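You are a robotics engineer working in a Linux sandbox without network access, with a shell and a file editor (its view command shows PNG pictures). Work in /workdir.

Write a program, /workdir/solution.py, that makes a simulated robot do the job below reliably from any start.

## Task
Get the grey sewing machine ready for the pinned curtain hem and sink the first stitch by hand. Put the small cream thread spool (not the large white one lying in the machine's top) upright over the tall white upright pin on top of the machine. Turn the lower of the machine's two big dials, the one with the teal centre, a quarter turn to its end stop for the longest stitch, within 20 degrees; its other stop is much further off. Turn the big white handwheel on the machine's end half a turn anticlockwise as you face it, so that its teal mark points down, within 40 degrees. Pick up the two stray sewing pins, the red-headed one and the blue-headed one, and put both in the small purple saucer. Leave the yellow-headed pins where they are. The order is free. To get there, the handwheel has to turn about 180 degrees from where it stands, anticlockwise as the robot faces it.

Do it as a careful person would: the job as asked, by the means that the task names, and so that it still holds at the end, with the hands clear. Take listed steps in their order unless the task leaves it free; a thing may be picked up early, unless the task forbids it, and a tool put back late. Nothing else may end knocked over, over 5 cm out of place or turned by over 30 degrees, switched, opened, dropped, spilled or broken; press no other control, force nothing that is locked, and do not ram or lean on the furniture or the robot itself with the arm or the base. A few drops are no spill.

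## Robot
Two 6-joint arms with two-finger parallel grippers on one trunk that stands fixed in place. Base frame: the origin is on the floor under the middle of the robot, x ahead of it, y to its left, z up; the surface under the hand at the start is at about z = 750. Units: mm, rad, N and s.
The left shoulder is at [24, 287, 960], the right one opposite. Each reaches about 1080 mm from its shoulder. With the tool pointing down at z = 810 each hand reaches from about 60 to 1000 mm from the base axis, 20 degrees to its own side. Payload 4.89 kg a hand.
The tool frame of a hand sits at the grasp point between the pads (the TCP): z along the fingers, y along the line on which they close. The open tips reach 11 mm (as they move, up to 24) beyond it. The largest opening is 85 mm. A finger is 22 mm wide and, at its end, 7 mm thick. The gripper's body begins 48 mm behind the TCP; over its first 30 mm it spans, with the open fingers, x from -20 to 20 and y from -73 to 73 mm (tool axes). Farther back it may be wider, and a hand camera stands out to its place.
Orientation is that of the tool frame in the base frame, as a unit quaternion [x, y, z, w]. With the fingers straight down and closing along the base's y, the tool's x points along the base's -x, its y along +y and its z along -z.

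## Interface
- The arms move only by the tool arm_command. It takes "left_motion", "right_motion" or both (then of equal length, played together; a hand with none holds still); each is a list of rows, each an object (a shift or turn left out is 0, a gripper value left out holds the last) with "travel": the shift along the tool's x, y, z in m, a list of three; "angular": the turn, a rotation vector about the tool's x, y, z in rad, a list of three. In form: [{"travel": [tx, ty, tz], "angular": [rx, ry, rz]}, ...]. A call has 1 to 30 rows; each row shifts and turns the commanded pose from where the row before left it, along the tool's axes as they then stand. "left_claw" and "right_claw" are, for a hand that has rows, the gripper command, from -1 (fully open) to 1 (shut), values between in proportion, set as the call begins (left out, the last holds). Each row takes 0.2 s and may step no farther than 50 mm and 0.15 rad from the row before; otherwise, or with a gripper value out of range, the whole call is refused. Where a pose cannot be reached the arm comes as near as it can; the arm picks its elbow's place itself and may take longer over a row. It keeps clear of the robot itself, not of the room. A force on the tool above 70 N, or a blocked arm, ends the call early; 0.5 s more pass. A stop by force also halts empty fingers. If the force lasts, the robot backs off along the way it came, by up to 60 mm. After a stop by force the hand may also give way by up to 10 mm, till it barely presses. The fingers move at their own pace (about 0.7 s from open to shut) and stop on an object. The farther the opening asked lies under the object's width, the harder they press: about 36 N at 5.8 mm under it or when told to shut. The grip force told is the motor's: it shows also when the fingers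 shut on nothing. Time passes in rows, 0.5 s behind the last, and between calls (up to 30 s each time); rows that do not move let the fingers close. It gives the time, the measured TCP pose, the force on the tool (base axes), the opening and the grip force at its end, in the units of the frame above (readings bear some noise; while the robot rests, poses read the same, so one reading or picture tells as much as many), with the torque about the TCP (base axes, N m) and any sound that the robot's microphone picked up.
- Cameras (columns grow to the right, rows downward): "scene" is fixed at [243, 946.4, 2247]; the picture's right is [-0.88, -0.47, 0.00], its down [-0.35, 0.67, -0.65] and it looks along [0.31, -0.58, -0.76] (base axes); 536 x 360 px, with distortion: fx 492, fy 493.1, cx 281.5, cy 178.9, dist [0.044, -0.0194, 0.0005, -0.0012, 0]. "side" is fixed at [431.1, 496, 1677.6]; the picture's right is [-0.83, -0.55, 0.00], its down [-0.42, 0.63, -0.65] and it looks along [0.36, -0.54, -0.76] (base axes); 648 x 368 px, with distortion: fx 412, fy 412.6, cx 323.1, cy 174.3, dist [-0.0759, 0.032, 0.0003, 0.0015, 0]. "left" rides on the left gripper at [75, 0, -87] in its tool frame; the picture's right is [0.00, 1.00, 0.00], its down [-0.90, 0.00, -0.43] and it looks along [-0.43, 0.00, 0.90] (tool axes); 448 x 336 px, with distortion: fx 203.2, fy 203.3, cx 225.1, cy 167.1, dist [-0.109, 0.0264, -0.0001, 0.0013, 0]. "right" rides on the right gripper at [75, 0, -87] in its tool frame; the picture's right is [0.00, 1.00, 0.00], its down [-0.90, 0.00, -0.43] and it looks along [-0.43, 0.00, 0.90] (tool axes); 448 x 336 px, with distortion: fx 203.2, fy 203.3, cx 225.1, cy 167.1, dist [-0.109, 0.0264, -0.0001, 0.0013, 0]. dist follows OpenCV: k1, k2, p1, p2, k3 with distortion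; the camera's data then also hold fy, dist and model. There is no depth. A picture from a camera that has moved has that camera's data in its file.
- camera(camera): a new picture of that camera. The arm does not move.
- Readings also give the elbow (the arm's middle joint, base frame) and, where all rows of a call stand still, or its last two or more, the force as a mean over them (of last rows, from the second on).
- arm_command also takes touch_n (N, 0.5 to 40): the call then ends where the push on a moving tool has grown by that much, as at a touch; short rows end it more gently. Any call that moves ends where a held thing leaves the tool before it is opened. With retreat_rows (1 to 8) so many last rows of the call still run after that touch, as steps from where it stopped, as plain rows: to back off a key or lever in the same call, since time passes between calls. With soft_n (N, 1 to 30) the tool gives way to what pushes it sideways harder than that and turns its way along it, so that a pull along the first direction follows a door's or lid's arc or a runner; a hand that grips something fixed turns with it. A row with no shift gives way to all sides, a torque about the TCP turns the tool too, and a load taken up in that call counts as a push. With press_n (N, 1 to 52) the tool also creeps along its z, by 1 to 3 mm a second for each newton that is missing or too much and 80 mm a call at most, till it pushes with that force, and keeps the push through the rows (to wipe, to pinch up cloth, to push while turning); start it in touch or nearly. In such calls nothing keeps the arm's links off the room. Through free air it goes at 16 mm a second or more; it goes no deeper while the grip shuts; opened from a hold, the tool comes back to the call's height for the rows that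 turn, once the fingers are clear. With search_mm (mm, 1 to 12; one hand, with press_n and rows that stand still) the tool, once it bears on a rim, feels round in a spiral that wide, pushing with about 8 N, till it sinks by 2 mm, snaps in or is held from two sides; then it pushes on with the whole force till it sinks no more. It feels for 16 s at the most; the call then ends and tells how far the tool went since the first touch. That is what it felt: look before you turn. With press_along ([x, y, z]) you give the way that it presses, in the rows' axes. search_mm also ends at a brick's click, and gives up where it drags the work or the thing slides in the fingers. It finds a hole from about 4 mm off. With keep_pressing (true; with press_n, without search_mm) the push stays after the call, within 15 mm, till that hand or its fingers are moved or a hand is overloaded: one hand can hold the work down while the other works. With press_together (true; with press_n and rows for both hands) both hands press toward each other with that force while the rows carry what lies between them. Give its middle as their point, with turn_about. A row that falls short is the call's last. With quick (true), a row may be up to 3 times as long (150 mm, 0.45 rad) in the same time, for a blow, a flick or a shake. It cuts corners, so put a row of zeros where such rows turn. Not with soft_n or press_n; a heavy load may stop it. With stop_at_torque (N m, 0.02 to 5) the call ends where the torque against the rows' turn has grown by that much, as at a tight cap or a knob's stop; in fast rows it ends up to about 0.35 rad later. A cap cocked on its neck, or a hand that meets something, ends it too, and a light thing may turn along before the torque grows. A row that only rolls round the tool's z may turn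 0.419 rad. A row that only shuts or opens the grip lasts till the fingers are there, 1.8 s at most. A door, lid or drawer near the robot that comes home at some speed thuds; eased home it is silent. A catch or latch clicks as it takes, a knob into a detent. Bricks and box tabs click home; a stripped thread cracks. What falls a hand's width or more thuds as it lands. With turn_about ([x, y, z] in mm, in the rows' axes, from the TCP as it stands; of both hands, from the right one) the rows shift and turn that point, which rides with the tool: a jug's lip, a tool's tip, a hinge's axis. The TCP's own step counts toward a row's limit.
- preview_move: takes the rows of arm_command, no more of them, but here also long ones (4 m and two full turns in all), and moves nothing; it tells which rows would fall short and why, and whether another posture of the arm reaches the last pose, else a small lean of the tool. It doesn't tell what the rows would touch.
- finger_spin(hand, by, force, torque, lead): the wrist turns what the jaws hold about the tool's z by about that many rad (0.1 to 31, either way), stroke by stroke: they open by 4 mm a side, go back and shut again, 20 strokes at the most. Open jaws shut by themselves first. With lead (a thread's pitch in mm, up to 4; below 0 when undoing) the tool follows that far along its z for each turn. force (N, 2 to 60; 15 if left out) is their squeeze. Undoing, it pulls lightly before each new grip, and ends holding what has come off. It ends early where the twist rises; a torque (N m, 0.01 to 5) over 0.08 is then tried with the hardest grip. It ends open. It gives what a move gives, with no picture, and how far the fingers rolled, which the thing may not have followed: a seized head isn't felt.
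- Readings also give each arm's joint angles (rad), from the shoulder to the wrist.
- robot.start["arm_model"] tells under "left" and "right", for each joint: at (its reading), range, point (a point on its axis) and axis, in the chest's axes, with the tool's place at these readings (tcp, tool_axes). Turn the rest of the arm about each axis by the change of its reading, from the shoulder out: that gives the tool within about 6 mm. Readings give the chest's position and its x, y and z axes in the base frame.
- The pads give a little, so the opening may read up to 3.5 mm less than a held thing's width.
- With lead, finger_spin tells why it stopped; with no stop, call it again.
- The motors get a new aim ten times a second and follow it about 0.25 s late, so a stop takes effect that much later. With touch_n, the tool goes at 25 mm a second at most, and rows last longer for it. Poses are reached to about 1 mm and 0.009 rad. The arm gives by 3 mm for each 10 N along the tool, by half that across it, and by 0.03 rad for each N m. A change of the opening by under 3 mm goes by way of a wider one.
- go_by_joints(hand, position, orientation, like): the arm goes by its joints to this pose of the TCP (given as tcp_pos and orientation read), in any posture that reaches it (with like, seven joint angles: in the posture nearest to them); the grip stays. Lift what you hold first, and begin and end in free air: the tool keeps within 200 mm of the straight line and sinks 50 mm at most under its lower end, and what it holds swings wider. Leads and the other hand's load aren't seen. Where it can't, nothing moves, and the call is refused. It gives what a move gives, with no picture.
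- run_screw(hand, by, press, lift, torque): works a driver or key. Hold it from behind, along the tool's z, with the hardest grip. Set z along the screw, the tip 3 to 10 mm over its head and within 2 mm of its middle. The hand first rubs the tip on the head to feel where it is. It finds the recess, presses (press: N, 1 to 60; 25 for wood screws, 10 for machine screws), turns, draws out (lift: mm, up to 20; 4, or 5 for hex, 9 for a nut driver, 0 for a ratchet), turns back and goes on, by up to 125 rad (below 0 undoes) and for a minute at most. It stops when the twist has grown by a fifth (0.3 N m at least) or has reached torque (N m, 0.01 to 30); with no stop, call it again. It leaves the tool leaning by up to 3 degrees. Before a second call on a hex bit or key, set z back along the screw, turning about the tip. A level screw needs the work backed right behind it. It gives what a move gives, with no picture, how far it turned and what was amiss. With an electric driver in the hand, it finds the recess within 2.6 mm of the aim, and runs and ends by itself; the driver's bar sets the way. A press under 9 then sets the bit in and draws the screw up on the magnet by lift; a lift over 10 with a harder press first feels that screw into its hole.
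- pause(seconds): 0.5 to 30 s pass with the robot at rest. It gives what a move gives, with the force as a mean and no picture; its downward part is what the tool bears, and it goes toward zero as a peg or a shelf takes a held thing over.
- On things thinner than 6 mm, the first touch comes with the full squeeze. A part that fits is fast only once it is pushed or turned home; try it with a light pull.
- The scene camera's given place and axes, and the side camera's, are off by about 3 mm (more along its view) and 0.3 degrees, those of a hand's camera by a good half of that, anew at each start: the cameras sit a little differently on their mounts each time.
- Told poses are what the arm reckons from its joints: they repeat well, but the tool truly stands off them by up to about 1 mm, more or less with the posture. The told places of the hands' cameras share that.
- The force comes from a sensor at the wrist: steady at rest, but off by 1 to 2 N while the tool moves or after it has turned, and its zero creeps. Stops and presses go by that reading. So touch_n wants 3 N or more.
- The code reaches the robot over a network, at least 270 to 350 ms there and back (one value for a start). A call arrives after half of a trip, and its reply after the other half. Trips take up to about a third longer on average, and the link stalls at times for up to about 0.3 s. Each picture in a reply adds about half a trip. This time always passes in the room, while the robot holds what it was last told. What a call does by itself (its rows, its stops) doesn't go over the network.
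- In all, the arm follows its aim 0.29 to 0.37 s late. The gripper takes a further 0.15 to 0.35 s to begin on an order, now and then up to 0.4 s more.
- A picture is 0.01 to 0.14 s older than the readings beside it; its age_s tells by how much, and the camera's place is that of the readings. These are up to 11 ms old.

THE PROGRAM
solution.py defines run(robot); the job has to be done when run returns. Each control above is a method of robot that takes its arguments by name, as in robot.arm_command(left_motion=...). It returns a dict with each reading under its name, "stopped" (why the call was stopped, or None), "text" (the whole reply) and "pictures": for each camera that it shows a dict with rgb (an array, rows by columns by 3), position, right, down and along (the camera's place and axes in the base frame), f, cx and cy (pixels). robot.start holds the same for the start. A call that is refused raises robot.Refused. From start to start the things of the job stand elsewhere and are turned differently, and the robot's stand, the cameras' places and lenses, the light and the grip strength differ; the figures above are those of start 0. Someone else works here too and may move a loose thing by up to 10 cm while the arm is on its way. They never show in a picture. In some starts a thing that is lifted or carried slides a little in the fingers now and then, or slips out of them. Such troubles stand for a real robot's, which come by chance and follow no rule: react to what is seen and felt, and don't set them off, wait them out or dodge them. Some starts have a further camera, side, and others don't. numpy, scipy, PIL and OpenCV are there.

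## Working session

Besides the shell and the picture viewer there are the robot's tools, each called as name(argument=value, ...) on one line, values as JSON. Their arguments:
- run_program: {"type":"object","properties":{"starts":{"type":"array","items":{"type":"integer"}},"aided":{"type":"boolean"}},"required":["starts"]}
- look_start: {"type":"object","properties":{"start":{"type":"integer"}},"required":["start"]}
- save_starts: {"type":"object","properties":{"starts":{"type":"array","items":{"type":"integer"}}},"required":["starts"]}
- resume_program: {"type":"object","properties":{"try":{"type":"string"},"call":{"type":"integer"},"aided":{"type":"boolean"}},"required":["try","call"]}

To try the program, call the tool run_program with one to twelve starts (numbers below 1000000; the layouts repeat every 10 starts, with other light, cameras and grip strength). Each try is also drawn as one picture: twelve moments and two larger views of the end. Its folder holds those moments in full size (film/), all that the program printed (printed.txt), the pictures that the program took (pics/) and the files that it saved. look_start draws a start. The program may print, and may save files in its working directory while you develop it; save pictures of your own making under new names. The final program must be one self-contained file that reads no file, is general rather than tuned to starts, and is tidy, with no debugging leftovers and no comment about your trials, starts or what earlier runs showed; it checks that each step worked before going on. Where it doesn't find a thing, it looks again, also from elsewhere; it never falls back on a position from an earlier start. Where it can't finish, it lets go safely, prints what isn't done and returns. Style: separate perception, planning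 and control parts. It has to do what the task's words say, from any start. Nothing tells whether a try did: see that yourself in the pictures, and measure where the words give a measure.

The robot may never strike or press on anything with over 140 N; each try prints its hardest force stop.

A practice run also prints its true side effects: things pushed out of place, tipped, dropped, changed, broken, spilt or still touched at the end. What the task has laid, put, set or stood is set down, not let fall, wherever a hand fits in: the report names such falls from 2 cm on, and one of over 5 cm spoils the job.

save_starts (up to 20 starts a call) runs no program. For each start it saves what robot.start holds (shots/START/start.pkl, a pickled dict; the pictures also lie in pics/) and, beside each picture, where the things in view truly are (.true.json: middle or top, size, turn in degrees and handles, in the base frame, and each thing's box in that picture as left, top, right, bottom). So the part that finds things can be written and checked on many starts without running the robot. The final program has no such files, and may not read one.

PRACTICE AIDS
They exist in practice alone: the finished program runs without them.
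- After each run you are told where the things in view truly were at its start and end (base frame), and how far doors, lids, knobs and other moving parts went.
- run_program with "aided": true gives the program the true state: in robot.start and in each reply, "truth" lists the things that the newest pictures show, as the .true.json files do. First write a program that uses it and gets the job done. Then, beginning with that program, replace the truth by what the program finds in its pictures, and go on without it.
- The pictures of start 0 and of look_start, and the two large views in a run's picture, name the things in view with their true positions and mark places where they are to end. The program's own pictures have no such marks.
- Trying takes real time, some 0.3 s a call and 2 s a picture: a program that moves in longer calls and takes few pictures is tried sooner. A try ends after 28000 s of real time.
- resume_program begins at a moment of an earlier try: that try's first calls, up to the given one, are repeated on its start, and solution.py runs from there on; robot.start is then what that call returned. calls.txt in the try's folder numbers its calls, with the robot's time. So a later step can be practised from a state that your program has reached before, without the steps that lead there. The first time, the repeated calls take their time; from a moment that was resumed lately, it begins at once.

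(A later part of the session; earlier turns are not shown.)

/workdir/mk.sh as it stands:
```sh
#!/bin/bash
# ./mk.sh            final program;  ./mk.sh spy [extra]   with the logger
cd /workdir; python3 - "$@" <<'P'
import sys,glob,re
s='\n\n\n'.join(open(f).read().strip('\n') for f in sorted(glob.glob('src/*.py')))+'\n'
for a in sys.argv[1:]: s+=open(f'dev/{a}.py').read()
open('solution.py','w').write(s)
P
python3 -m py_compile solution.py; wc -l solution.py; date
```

```bash
cd /workdir; cat src/25_plan.py; cat src/14_things.py
```

```text
def view_options(target, azimuth, dip, distance, leeway=45):
    """Camera poses on target, the cheaper the nearer to the wished one (angles in degrees)."""
    steps = [step for step in (0, -10, 10, -20, 20, -32, 32, -45, 45) if abs(step) <= leeway]
    return [Option(0.5 * abs(aside) + abs(lower) + 0.2 * back,
                   [viewing(target, (azimuth + aside) * DEG, (dip + lower) * DEG, distance + back)])
            for aside, lower, back in itertools.product(steps, steps, (0, 40, 90)) if 0 <= dip + lower <= 90]


def knob_grip(face, outward, tilt, clock, depth):
    """Grip across a knob's rim that reaches depth behind its face.

    The hand leans off the knob's axis by tilt, toward the clock angle (clockwise from the top).
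    """
    z, y = -math.cos(tilt) * outward - math.sin(tilt) * Z, np.cross(outward, Z)
    tip = tip_reach(2 * DIAL_RADIUS)
    out = (tip - 4.5) * math.cos(tilt) + 6.5 * math.sin(tilt) + 4.5 - depth
    pose = Pose(face + out * outward + (tip - 9) * math.sin(tilt) * Z, np.column_stack([np.cross(y, z), y, z]))
    return swung(pose, face, -outward, clock)


def plan_strokes(room, face, outward, depth, angle):
    """How to turn a knob clockwise by angle in the fewest strokes: (tilt, first clock angle, stroke), or None."""
    clocks, plans = np.arange(-180, 181, 3) * DEG, []
    for tilt in np.array([0, 8, 15, 22, 30, 35, 40, 45, 52, 60]) * DEG:
        grips = [knob_grip(face, outward, tilt, clock, depth) for clock in clocks]
        usable = [room.slack([grip, shifted(grip, 30 * outward)], 80.0) >= 0 for grip in grips]
        for good, run in itertools.groupby(zip(usable, clocks), key=lambda pair: pair[0]):
            run = [clock for _, clock in run]
            span = run[-1] - run[0]
            if good and span > 4 * DEG:
                strokes = math.ceil(abs(angle) / span)
                stroke, spare = angle / strokes, span - abs(angle) / strokes
                reserve = min(spare / 2, 15 * DEG)
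                middle = np.clip(-stroke / 2, run[0] + abs(stroke) / 2 + reserve, run[-1] - abs(stroke) / 2 - reserve)
                plans.append((strokes + 0.5 * tilt - 15 * min(reserve, 5 * DEG), tilt, middle - stroke / 2, stroke))
    return min(plans)[1:] if plans else None


def search_spots(machine, near=None):
    """Places from which to look the table over: the likeliest first, or the nearest to where a thing went missing."""
    spots = [machine.place([u, v, 0]) for u, v in ((0, 260), (-30, 460), (-130, 340), (80, 390), (100, 200), (-160, 160),
                                                   (90, 560), (-170, 0), (210, 260), (210, 460), (-280, 300), (-160, 560),
                                                   (-290, 80), (-290, 500), (-40, 140))]
    if near is None:
        return spots
    return [np.append(near[:2], TABLE)] + sorted(spots, key=lambda spot: np.linalg.norm(spot - near))


def hidden_by(machine, eye, place):
    """Whether the machine stands before a place, so that what seems to lie there is a part of the machine."""
    sight = machine.local(np.linspace(eye, place, 60))
    return any(box_distance(sight, *Room.MACHINE[part]).min() < -3 for part in ("bed", "body"))


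def cover(thing):
    """Balls (centre, radius) that cover a loose thing."""
    if isinstance(thing, Spool):
        return [(thing.centre + along * thing.axis, SPOOL_RADIUS + 4) for along in (-17, 0, 17)]
    if isinstance(thing, Saucer):
        return [(thing.foot + (SAUCER_RADIUS - 7) * heading(azimuth * DEG) + 8 * Z, 8) for azimuth in range(0, 360, 20)]
    return [(thing.head + along * thing.shaft, 5) for along in np.linspace(0, PIN_LENGTH, 6)]


def free_spots(machine, balls):
    """Places on the open table before the machine that are clear of loose things, the roomiest first."""
    def space(spot):
        return min([np.linalg.norm(spot - centre) - radius for centre, radius in balls] + [90])

    spots = [machine.place([u, v, 0]) for u, v in grid([-130, -90, -170, -50], [270, 230, 310, 350, 390])]
    return sorted((spot for spot in spots if space(spot) > 40), key=space, reverse=True)


def untried(options, missed):
    """Those ways to a grip that differ clearly from the grips that have missed."""
    return [option for option in options if all(len(between(option.poses[1], grip, 20, 25 * DEG)) > 1 for grip in missed)]


def avoiding(options, clutter, width, most=math.inf):
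    """Ways to a grip, the dearer the more the open fingers crowd the clutter; those that do so by over most are left out."""
    def crowding(pose):
        return 6 - box_distance((clutter - pose.p) @ pose.R, -corner, corner).min(initial=6)

    corner = np.array([11, width / 2 + 8, tip_reach(width)])
    depths = [max(map(crowding, option.poses[1:])) for option in options]
    return [Option(option.cost + 8 * depth, option.poses) for option, depth in zip(options, depths) if depth <= most]


def end_views(spool):
    """Camera poses that look slantwise at either end of a lying spool."""
    along = bearing(spool.axis) / DEG
    foot, top = spool_ends(spool)
    return view_options(foot, along, 40, 150) + view_options(top, along + 180, 40, 150)


def girth(held):
    """How wide a held spool is between the pads."""
    return SPOOL_HEIGHT if abs(held.axis[1]) > 0.7 else 2 * SPOOL_RADIUS


def spool_grip(spool, azimuth, tilt, short=0):
    """The way (above, on it, lifted) to take the spool with a leaning hand; one that stops short takes it by its near part."""
    R = leaning(azimuth * DEG, tilt * DEG)
    p = spool.centre - (5 + 1.5 * short) * (spool.axis @ R[:, 2]) * spool.axis - (9 + short) * R[:, 2]
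    p[2] = max(p[2], TABLE + 4 - tip_reach(2 * SPOOL_RADIUS) * R[2, 2] + 11 * abs(R[2, 0]))
    return [Pose(p - 70 * R[:, 2], R), Pose(p, R), Pose(p + 25 * Z - 25 * R[:, 2], R)]


def spool_holds(spool):
    """The holds that the spool offers, the best first: each as the spool in the tool frame and the ways to it.

    A standing spool is taken from any side. A lying one is taken across its thread or else
    by its two ends; where the hand has to come askew, the closing pads turn it straight.
    """
    if stands(spool):
        groups = [[Option(0.0, spool_grip(spool, azimuth, tilt, short)) for azimuth in range(-180, 180, 5)]
                  for short, tilt in itertools.product((0, 10), (30, 35, 25, 20, 10, 45, 52, -45, -52))]
    else:
        along = bearing(spool.axis) / DEG
        groups = [[Option(0.3 * abs(skew) + short, spool_grip(spool, along + quarter + flip + skew, side * tilt, short))
                   for skew, short in itertools.product(skews, (0, 5, 10))]
                  for quarter, skews in ((0, (0, -10, 10, -20, 20, -30, 30)), (90, (0, -8, 8, -16, 16)))
                  for tilt, side, flip in itertools.product((5, 20, 35, 52, 45, 60), (1, -1), (0, 180))]
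    return [(in_hand(options[0].poses[1], spool), options) for options in groups]


def suits_post(held):
    """Whether a hold leaves the spool's foot free and in the camera's sight."""
    return held.axis @ heading(math.pi, 60 * DEG) > math.cos(6 * DEG) and held.centre[2] < 20


def spool_settings(held, goal, rise):
    """Ways (near, above, down, withdrawn) to set the held spool down as goal, coming from rise above it."""
    aligned = Rotation.align_vectors([goal.axis], [held.axis])[0].as_matrix()
    options = []
    for R in turn(goal.axis, np.arange(0, 360, 5) * DEG) @ aligned:
        if R[2, 2] < -0.45:
            down = Pose(goal.centre - R @ held.centre, R)
            above = shifted(down, rise * Z)
            options.append(Option(30 * abs(R[2, 1]), [shifted(above, -25 * R[:, 2]), above, down, shifted(down, -65 * R[:, 2])]))
    return options


def resting_places(machine, balls):
    """Where the spool can wait for a better hold: upright on the free table, or lying there with its top toward the arms."""
    spots = free_spots(machine, balls)[:3]
    return ([Spool(spot + SPOOL_HEIGHT / 2 * Z, Z) for spot in spots]
            + [Spool(spot + SPOOL_RADIUS * Z, heading(azimuth * DEG)) for azimuth in (150, 110, 250) for spot in spots])


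def fingertips_on(spot, R, side):
    """The pose with axes R that sets the nearly shut fingertips on the table at spot: their middle (side 0) or a corner."""
    return Pose(np.append(spot[:2], TABLE) - R @ [11 * side, 0, tip_reach(10.0)], R)


def pin_grips(pin):
    """Ways (above, on the table) to pinch a pin's head between the very fingertips.

    The head goes a little way in from the pad's low corner. The pads have to meet
    it before they meet the shaft, or they ride up over the pin.
    """
    pinches = [(abs(tilt), tilt, np.sign(tilt), min(7.0, 1.5 / math.tan(2 * abs(tilt) * DEG))) for tilt in range(-40, 41, 5) if tilt]
    pinches += [(cost, 0, side, inset) for cost, inset in ((0, 7.0), (8, 2.0)) for side in (1, -1)]
    options = []
    for (cost, tilt, side, inset), flip, skew in itertools.product(pinches, (0, 180), range(-40, 41, 10)):
        R = leaning(bearing(pin.shaft) + (flip + skew) * DEG, tilt * DEG)
        shaft_on_pad = inset if side * pin.shaft @ R[:, 0] > 0 else min(22 - inset, 1.5 / max(abs(R[2, 0]), 0.01))
        if shaft_on_pad * math.tan(abs(skew) * DEG) < PIN_HEAD_RADIUS:
            grip = fingertips_on(pin.head + side * inset * unit(R[:, 0] * (X + Y)), R, side)
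            options.append(Option(cost + 0.25 * abs(skew) + flip / 60, [shifted(grip, -36 * R[:, 2]), grip]))
    return options


def pin_slides(pin, clutter):
    """Ways (above, on it, slid, lifted) to draw a pin out from beside the clutter, with the shut fingertips on its shaft."""
    line = pin.head + np.outer([0, 0.5, 1], PIN_LENGTH * pin.shaft)
    away = 22 * max(SHAFT_WAYS[::10], key=lambda way: sum(cdist(line + far * way, clutter).min() for far in (7, 22)))
    options = []
    for back, azimuth, tilt in itertools.product((18, 26, 33), range(-180, 180, 15), (0, 10, 20, 30)):
        on_it = fingertips_on(pin.head + back * pin.shaft, leaning(azimuth * DEG, tilt * DEG), np.sign(tilt))
        options.append(Option(0.3 * back + 2 * tilt, [shifted(on_it, by) for by in (36 * Z, 0, away, away + 36 * Z)]))
    return options


def pin_releases(held, saucer, others):
    """Ways (above, low in the saucer) to let a held pin go on the saucer's floor, beside the pins that lie there."""
    options, along = [], np.linspace(0, PIN_LENGTH, 14)[:, None]
    lowest = np.array([[11, 0, tip_reach(10.0)], [-11, 0, tip_reach(10.0)], held.head + PIN_LENGTH * held.shaft])
    for azimuth, tilt in itertools.product(range(-180, 180, 15), range(-50, 51, 5)):
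        R = leaning(azimuth * DEG, tilt * DEG)
        for aside in (-4.5, 4.5):
            p = saucer.foot + R @ (aside * Y - held.head - 13 * held.shaft)
            p[2] = TABLE + 11.5 - (lowest @ R.T)[:, 2].min()
            line = p + (held.head + along * held.shaft) @ R.T
            apart = min([cdist(line[:, :2], (other.head + along * other.shaft)[:, :2]).min() for other in others] + [7])
            cost = line[:, 2].mean() - TABLE + 0.1 * abs(tilt) - 0.5 * apart
            options.append(Option(cost, [Pose(p - 26 * R[:, 2], R), Pose(p, R)]))
    return options


def bluer(step):
    return np.maximum(step[..., 2], 0)


def creamier(step):
    """Any change of colour counts, but one toward the thread's yellow counts most."""
    return 1.3 * different(step) + np.maximum(step @ [-1, 3, -2], 0)


def rim_contrast(image, inner, outer, enough):
    """For each pixel, from 0 to 1: how far all round the image is higher at radius inner than at radius outer."""
    return np.clip(np.nan_to_num(around(image, inner, 16) - around(image, outer, 16)) / enough, 0, 1).mean(axis=0)


def table_tone(view):
    """The table's colour in this picture: the middle one of its warm, fairly bright pixels."""
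    tones = np.log(view.rgb[::4, ::4].reshape(-1, 3) + 10)
    warmth = np.minimum(tones[:, 0] - tones[:, 2], 0.3) + 0.2 * (tones[:, 0] > 4.3)
    return np.median(tones[warmth >= np.quantile(warmth, 0.9)], axis=0)


def strictness(half):
    """A small window holds few chances of a false match, so less evidence will do there."""
    return np.interp(half, (30, 140), (0.78, 1.0))


def find_saucer(view, centre, half):
    """The purple saucer, if it shows within half of centre."""
    def rim(place):
        return [(view, arc(view.eye, np.append(place, TABLE + SAUCER_HEIGHT - 1), Z, SAUCER_RADIUS, 48), bluer)]

    sheet = level_sheet(centre, half + 46, 2.0, TABLE + SAUCER_HEIGHT)
    blue = smooth(view.tones(sheet) @ [0, -0.75, 1], 0.8)
    for middle, _ in peaks(sheet, smooth(rim_contrast(blue, SAUCER_RADIUS / 2 - 2.5, SAUCER_RADIUS / 2 + 2.5, 0.2), 1), 0.4, 5):
        place, support = fit(rim, middle[:2], np.full(2, 10.0))
        inside = arc(view.eye, np.append(place, middle[2]), Z, 0.85 * SAUCER_RADIUS, 24).points
        tones = np.nan_to_num(view.tones(inside) - table_tone(view))
        if support > 0.57 * strictness(half) and np.median(tones @ [0.5, -1, 0.5]) > 0.06 and np.median(tones @ [0, -1, 1]) > 0.2:
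            return Saucer(np.append(place, TABLE))
    return None


def spool_ends(spool):
    return spool.centre - SPOOL_HEIGHT / 2 * spool.axis, spool.centre + SPOOL_HEIGHT / 2 * spool.axis


def silhouette(eye, spool):
    """The spool's two sides and, of each end's rim, the half that bounds it in the picture."""
    parts = [flanks(eye, *spool_ends(spool), THREAD_RADIUS, 8)]
    for end, outward in zip(spool_ends(spool), (-spool.axis, spool.axis)):
        facing = np.sum((eye - end) * outward, axis=-1)[..., None, None] > 0
        parts.append(arc(eye, end, outward, SPOOL_RADIUS, 10, 180 * facing - 75, 180 * facing + 75))
    return joined(*parts)


def standing_edges(view, place):
    top = np.append(place, TABLE + SPOOL_HEIGHT)
    return [(view, arc(view.eye, top, Z, SPOOL_RADIUS, 24, 70, 290), different), (view, arc(view.eye, top, Z, BORE_RADIUS, 10), darker),
            (view, arc(view.eye, top - 2 * Z, Z, SPOOL_RADIUS, 8, -60, 60), brighter),
            (view, flanks(view.eye, top - 20 * Z, top - (SPOOL_HEIGHT - 4) * Z, THREAD_RADIUS, 6), different),
            (view, arc(view.eye, top - (SPOOL_HEIGHT - 1.5) * Z, Z, SPOOL_RADIUS, 12, -80, 80), brighter)]


def held_edges(view, spool):
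    """What shows of the spool between the fingers: its foot beyond them, and its top rim."""
    foot, top = spool_ends(spool)
    beyond = joined(arc(view.eye, foot, spool.axis, SPOOL_RADIUS, 16, -90, 90),
                    arc(view.eye, foot + 3 * spool.axis, spool.axis, SPOOL_RADIUS, 2, -170, 170),
                    flanks(view.eye, foot + 7 * spool.axis, foot + 16 * spool.axis, THREAD_RADIUS, 3))
    return [(view, beyond, different), (view, arc(view.eye, top, spool.axis, SPOOL_RADIUS, 24), different)]


def fit_best(model, guesses, spread, count):
    """Fits the model from the best-looking guess of each of the count best-looking rows of guesses."""
    scores = sum(edge_score(view, outline, kind, 2.5) for view, outline, kind in model(np.concatenate(guesses)))
    scores = scores.reshape(len(guesses), -1)
    fits = [fit(model, guesses[row][scores[row].argmax()], spread, (2, 2)) for row in np.argsort(-scores.max(axis=1))[:count]]
    return max(fits, key=lambda result: result[1])


def find_standing_spool(view, centre, half):
    """Looks for the spool's bright top with the dark bore in it."""
    sheet = level_sheet(centre, half + 20, 1.5, TABLE + SPOOL_HEIGHT)
    light = smooth((view.tones(sheet) - table_tone(view)).mean(axis=-1), 0.8)
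    face = np.sort(around(light, 6), axis=0)[1]
    for top, _ in peaks(sheet, np.minimum(face, 0.5) * np.maximum(face - light, 0), 0.03, 8):
        place, support = fit(lambda place: standing_edges(view, place), top[:2], np.full(2, 3.0), (3, 2))
        if support > 0.6 * strictness(half):
            return Spool(np.append(place, TABLE + SPOOL_HEIGHT / 2), Z)
    return None


def lying(place):
    """The spool on its side on the table, from x, y and azimuth."""
    return Spool(place * (X + Y) + (TABLE + SPOOL_RADIUS) * Z, turn(Z, place[..., 2]) @ X)


def thread_outline(eye, spool):
    """The two sides and the two ends of the thread, six points each."""
    parts = [flanks(eye, spool.centre - THREAD_LENGTH / 2 * spool.axis, spool.centre + THREAD_LENGTH / 2 * spool.axis, THREAD_RADIUS, 6)]
    for outward in (-spool.axis, spool.axis):
        points, out = arc(eye, spool.centre + THREAD_LENGTH / 2 * outward, outward, THREAD_RADIUS, 6, -60, 60)
        parts.append(Outline(points, out * np.sign(out @ outward[..., None])))
    return joined(*parts)


def unevenness(view, thread):
    """How much the light varies along the thread, between the two ends of its outline."""
    lengthwise = np.linspace(thread.points[..., [13, 16], :], thread.points[..., [22, 19], :], 8)[1:-1]
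    return np.nan_to_num(np.ptp(view.tones(lengthwise).mean(axis=-1), axis=0).mean(axis=-1), nan=1)


def thread_score(view, spool):
    """For each of a stack of spools: how far its thread shows as an even, yellowish patch with edges all round."""
    def weaker_sides(values):
        return np.sort(values.reshape(-1, 4, 6).mean(axis=-1))[:, :2].mean(axis=-1)

    outline = thread_outline(view.eye, spool)
    step = view.steps(outline, [0], 5)[..., 0, :]
    edged, yellow = np.tanh(creamier(step) / 0.2), np.clip(step @ [-1, 2, -1], -0.1, 0.1)
    return weaker_sides(edged) + 4 * weaker_sides(yellow) - 0.5 * unevenness(view, outline)


def fit_lying_spool(view, guess):
    """Refines the x, y and azimuth of a lying spool. Returns it with the fit's support."""
    near_end = round(0.9 * unit(view.eye - lying(guess).centre) @ lying(guess).axis)

    def model(place):
        spool = lying(place)
        parts = [silhouette(view.eye, spool), thread_outline(view.eye, spool)]
        if near_end:
            end = spool.centre + near_end * SPOOL_HEIGHT / 2 * spool.axis
            parts += [arc(view.eye, end, spool.axis, SPOOL_RADIUS, 10, -90, 90), arc(view.eye, end, spool.axis, BORE_RADIUS, 10)]
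        return [(view, joined(*parts), creamier)]

    shifts = np.arange(-6, 6.1, 1.5)
    guesses = [guess + grid(shifts, shifts, [swing * DEG]) for swing in range(-18, 19, 6)]
    place, support = fit_best(model, guesses, np.array([3, 3, 0.15]), 2)
    return lying(place), support


def find_lying_spool(view, centre, half):
    """Tries a spool on its side at every pale place of the table, turned every way."""
    def pale(points):
        tones = view.tones(points) - table
        return (tones.mean(axis=-1) > 0.1) & (np.abs(tones @ [1, 0, -1] + 0.25) < 0.38)

    table, azimuths = table_tone(view), np.arange(0, 180, 15) * DEG
    sheet = level_sheet(centre, half + 6, 3.0, TABLE + SPOOL_RADIUS)
    worth = (smooth(1.0 * pale(sheet + THREAD_RADIUS * Z), 2) > 0.4) & (np.linalg.norm(sheet - view.eye, axis=-1) < 400)
    if not worth.any():
        return None
    scores = np.zeros((*worth.shape, len(azimuths)))
    scores[worth] = np.transpose([thread_score(view, lying(sheet[worth] * (X + Y) + azimuth * Z)) for azimuth in azimuths])
    best, least = None, 0.86 * math.sqrt(strictness(half))
    for guess, _ in peaks(np.dstack([sheet[..., :2], azimuths[scores.argmax(axis=-1)]]), scores.max(axis=-1), 0.55 * strictness(half), 3):
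        spool, support = fit_lying_spool(view, guess)
        match = support + 0.3 * thread_score(view, spool)[0]
        if match > least and support > 0.6 * strictness(half) and pale(np.linspace(*spool_ends(spool), 12)[2:-2] + THREAD_RADIUS * Z).all():
            best, least = spool, match
    return best


def right_way_round(view, spool):
    """The spool with its axis toward its top, told by the end that faces the camera: the top has spokes, the foot is plain."""
    near = spool if stands(spool) else fit_lying_spool(view, np.append(spool.centre[:2], bearing(spool.axis)))[0]
    outward = near.axis * np.sign((view.eye - near.centre) @ near.axis)
    across = np.array(toward_eye(view.eye, near.centre, outward))
    middles = near.centre + SPOOL_HEIGHT / 2 * outward + grid(*[np.arange(-5, 5.1)] * 2) @ across
    rings = np.multiply.outer([7, 8.5, 10], turn(outward, np.arange(0, 360, 6) * DEG) @ across[0])
    light = np.log(view.colours(middles[:, None, None] + rings).mean(axis=-1) + 200)
    ring = light[np.nan_to_num(light.std(axis=(1, 2)), nan=9).argmin()].mean(axis=0)
    plain = np.linalg.norm(np.fft.rfft(ring)[5:16]) < 0.19
    return Spool(spool.centre, spool.axis * np.sign(spool.axis @ outward) * (-1 if plain else 1))


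def find_spool(view, centre, half):
    return find_standing_spool(view, centre, half) or find_lying_spool(view, centre, half)


def find_held_spool(view, pose, held):
    """How the spool sits in the hand now, having perhaps slid or swung between the pads; None if it isn't clear."""
    def slid(by):
        return Spool(held.centre + by * (X + Z), turn(Y, by[..., 1]) @ held.axis)

    shifts = np.arange(-12, 12.1)
    guesses = [grid(shifts, [swing * DEG], shifts) for swing in range(-24, 25, 4)]
    by, support = fit_best(lambda by: held_edges(view, in_room(pose, slid(by))), guesses, np.array([3, 0.1, 3]), 5)
    return slid(by) if support > 0.78 else None


def seated_spool(machine):
    return Spool(machine.place(POST_SEAT + SPOOL_HEIGHT / 2 * Z), Z)


def spool_on_post(view, machine):
    """Whether the spool stands over its post, all the way down."""
    seated = seated_spool(machine)
    off, _ = fit(lambda off: [(view, silhouette(view.eye, Spool(seated.centre + off, Z)), creamier)],
                 np.zeros(3), np.array([1.5, 1.5, 5]), (6, 3, 2))
    bare = edge_score(*post_edges(view, machine)[0], gap=4) > 0.5
    return thread_score(view, seated)[0] > 0.4 and abs(off[2]) < 5 and not bare


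def tint(colours, colour):
    """How red, or how blue, colours are; yellow, white and grey count as neither."""
    return colours @ {"red": [1, -1.6, 0.6], "blue": [-0.4, -0.6, 1]}[colour] / (colours.mean(axis=-1) + 30)


def find_head(view, colour, centre, half, least):
    """The clearest small lone dot of a colour, level with centre, that stands out by least or more."""
    sheet = level_sheet(centre, half + 8, 1.0, centre[2])
    dots, table = smooth(tint(view.colours(sheet), colour), 0.8), tint(np.exp(table_tone(view)), colour)
    moat = np.min([around(dots, radius, 16) for radius in (3, 4, 5)], axis=0).max(axis=0)
    lone = moat < max(table, np.median(np.nan_to_num(dots, nan=table))) + 0.27
    for head, _ in peaks(sheet, lone * (dots - np.maximum(moat, table)), least, 4):
        if not view.in_line(head, view.fingers, 6):
            patch = level_sheet(head, 4, 0.25, centre[2]).reshape(-1, 3)
            weight = np.nan_to_num(tint(view.colours(patch), colour))
            weight = np.maximum(weight - (weight.max() + np.median(weight)) / 2, 0) + 1e-9
            return weight @ patch / weight.sum()
    return None


def shaft_scores(view, head):
    """For each of SHAFT_WAYS: how clearly a thin line, with the same ground on both sides, runs that way from a pin's head."""
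    along, beside = np.arange(5, PIN_LENGTH - 2, 1.0), np.cross(Z, SHAFT_WAYS)[:, None]
    line = head - 1.2 * Z + SHAFT_WAYS[:, None] * along[:, None]
    gap = max(1.8, 2.2 * view.pixel_size(head)[0])
    middle, left, right = (view.tones(line + aside * beside) for aside in (0, gap, -gap))
    to_left, to_right = (cv2.blur(np.nan_to_num(middle - side), (5, 1)) for side in (left, right))
    ridge = np.where(to_left * to_right > 0, np.sign(to_left) * np.minimum(np.abs(to_left), np.abs(to_right)), 0)
    return (np.tanh(different(ridge) / 0.06) / (1 + (different(to_left - to_right) / 0.17) ** 2)).mean(axis=1)


def find_shaft(views, head):
    """The pin with that head, and whether the pictures leave no doubt which way its shaft runs."""
    scores = sum(shaft_scores(view, head) for view in views)
    shaft = SHAFT_WAYS[scores.argmax()]
    return Pin(head, shaft), scores.max() - scores[SHAFT_WAYS @ shaft < math.cos(15 * DEG)].max() > 0.25


def find_pin(colour, view, centre, half):
    """The pin with a head of that colour, lying on the table."""
    head = find_head(view, colour, np.append(centre[:2], TABLE + PIN_HEAD_RADIUS), half, 0.16 * strictness(half))
    return None if head is None else find_shaft([view], head)[0]


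def find_pin_in_saucer(colour, view, saucer):
    head = find_head(view, colour, saucer.foot + 6 * Z, 32, 0.08)
    return None if head is None or np.linalg.norm(head - saucer.foot) > 35 else find_shaft([view], head)[0]


def find_clutter(view, centre, balls):
    """Places about centre where something else shows than the bare table and the thing that the balls cover."""
    sheet = level_sheet(centre, 57, 3.0, TABLE + 15)
    tones = view.tones(sheet)
    tones -= np.nanmedian(tones, axis=(0, 1))
    odd = ((tones.std(axis=-1) > 0.14) | (tones.mean(axis=-1) > 0.5)) & ~view.in_line(sheet, balls, 2)
    return sheet[smooth(1.0 * odd, 0.8) > 0.5]


FINDERS = {"spool": find_spool, "saucer": find_saucer, **{colour + " pin": partial(find_pin, colour) for colour in PIN_COLOURS}}
```

```bash
cd /workdir; ./mk.sh spy; ls runs | tail -12; grep -n "CLOSE_SIDES =" -A2 src/*.py; tail -30 runs/021_start23/log.txt | cut -c1-200; cat runs/021_start23/printed.txt | tail
```

```text
1720 solution.py
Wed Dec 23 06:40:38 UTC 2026
020_start33
020_start35
020_start36
020_start38
021_start21
021_start22
021_start23
021_start24
021_start27
021_start29
021_start32
021_start37
src/20_kin.py:7:CLOSE_SIDES = ((0, 63), (0, 90), (-45, 60), (45, 60))  # from where to look at a thing on the table: degrees aside and down
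src/20_kin.py-8-
src/20_kin.py-9-Option = namedtuple("Option", "cost poses")
     red pin  None
     blue pin  None
139 229.7 take.study.seek.scan.see.go L 7 {'claw': -1.0} [940.6, 296.1, 872.7] F [0.4, 1.0, 0.3] T [-0.17, 0.09, -0.02] w 85.2 0.0  
# take.study.seek.scan.see 140 [('spool', [850.0, -10.0, 778.0], -89.0, 0), ('aucer', [771.0, 67.0, 757.0], -150.0, 0)]
     saucer  None
     red pin  None
     blue pin  None
141 232.6 take.study.seek.scan.see.go L 5 {'claw': -1.0} [1017.0, 186.6, 859.9] F [1.6, 2.2, 1.3] T [-0.33, 0.33, -0.12] w 85.2 0.1  
# take.study.seek.scan.see 142 [('spool', [850.0, -10.0, 778.0], -89.0, 0), ('aucer', [771.0, 67.0, 757.0], -150.0, 0)]
     saucer  None
     red pin  None
     blue pin  None
143 237.7 take.study.seek.scan.see.go L 17 {'claw': -1.0} [601.0, 306.1, 882.6] F [0.5, -0.1, 0.1] T [0.05, 0.06, 0.03] w 85.2 0.0  
# take.study.seek.scan.see 144 [('spool', [850.0, -10.0, 778.0], -89.0, 0), ('aucer', [771.0, 67.0, 757.0], -150.0, 0)]
     saucer  None
     red pin  None
     blue pin  None
145 243.0 take.study.seek.scan.see.go L 18 {'claw': -1.0} [624.9, -205.8, 880.6] F [0.6, -2.5, 0.0] T [0.32, 0.01, -0.04] w 85.2 0.1  
# take.study.seek.scan.see 146 [('spool', [850.0, -10.0, 778.0], -89.0, 0), ('aucer', [771.0, 67.0, 757.0], -150.0, 0)]
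     saucer  None
     red pin  None
     blue pin  None
147 246.2 take.study.seek.scan.see.go L 7 {'claw': -1.0} [520.9, -104.5, 882.1] F [1.0, -2.9, -0.1] T [0.38, 0.07, -0.01] w 85.2 0.0  
# take.study.seek.scan.see 148 [('spool', [850.0, -10.0, 778.0], -89.0, 0), ('aucer', [771.0, 67.0, 757.0], -150.0, 0)]
     saucer  None
     red pin  None
     blue pin  None
PRINT Working on both stray pins in the saucer: the blue pin is nowhere to be seen
149 253.0 park L 25 {'claw': -1.0} [312.6, 299.3, 1311.6] F [0.7, 1.4, 0.7] T [-0.18, 0.13, 0.03] w 85.2 0.0  
PRINT Not done: both stray pins in the saucer, since the blue pin is nowhere to be seen
Working on both stray pins in the saucer: dropped on purpose
Working on both stray pins in the saucer: dropped on purpose
Working on both stray pins in the saucer: the blue pin is nowhere to be seen
Working on both stray pins in the saucer: the blue pin is nowhere to be seen
Not done: both stray pins in the saucer, since the blue pin is nowhere to be seen
```

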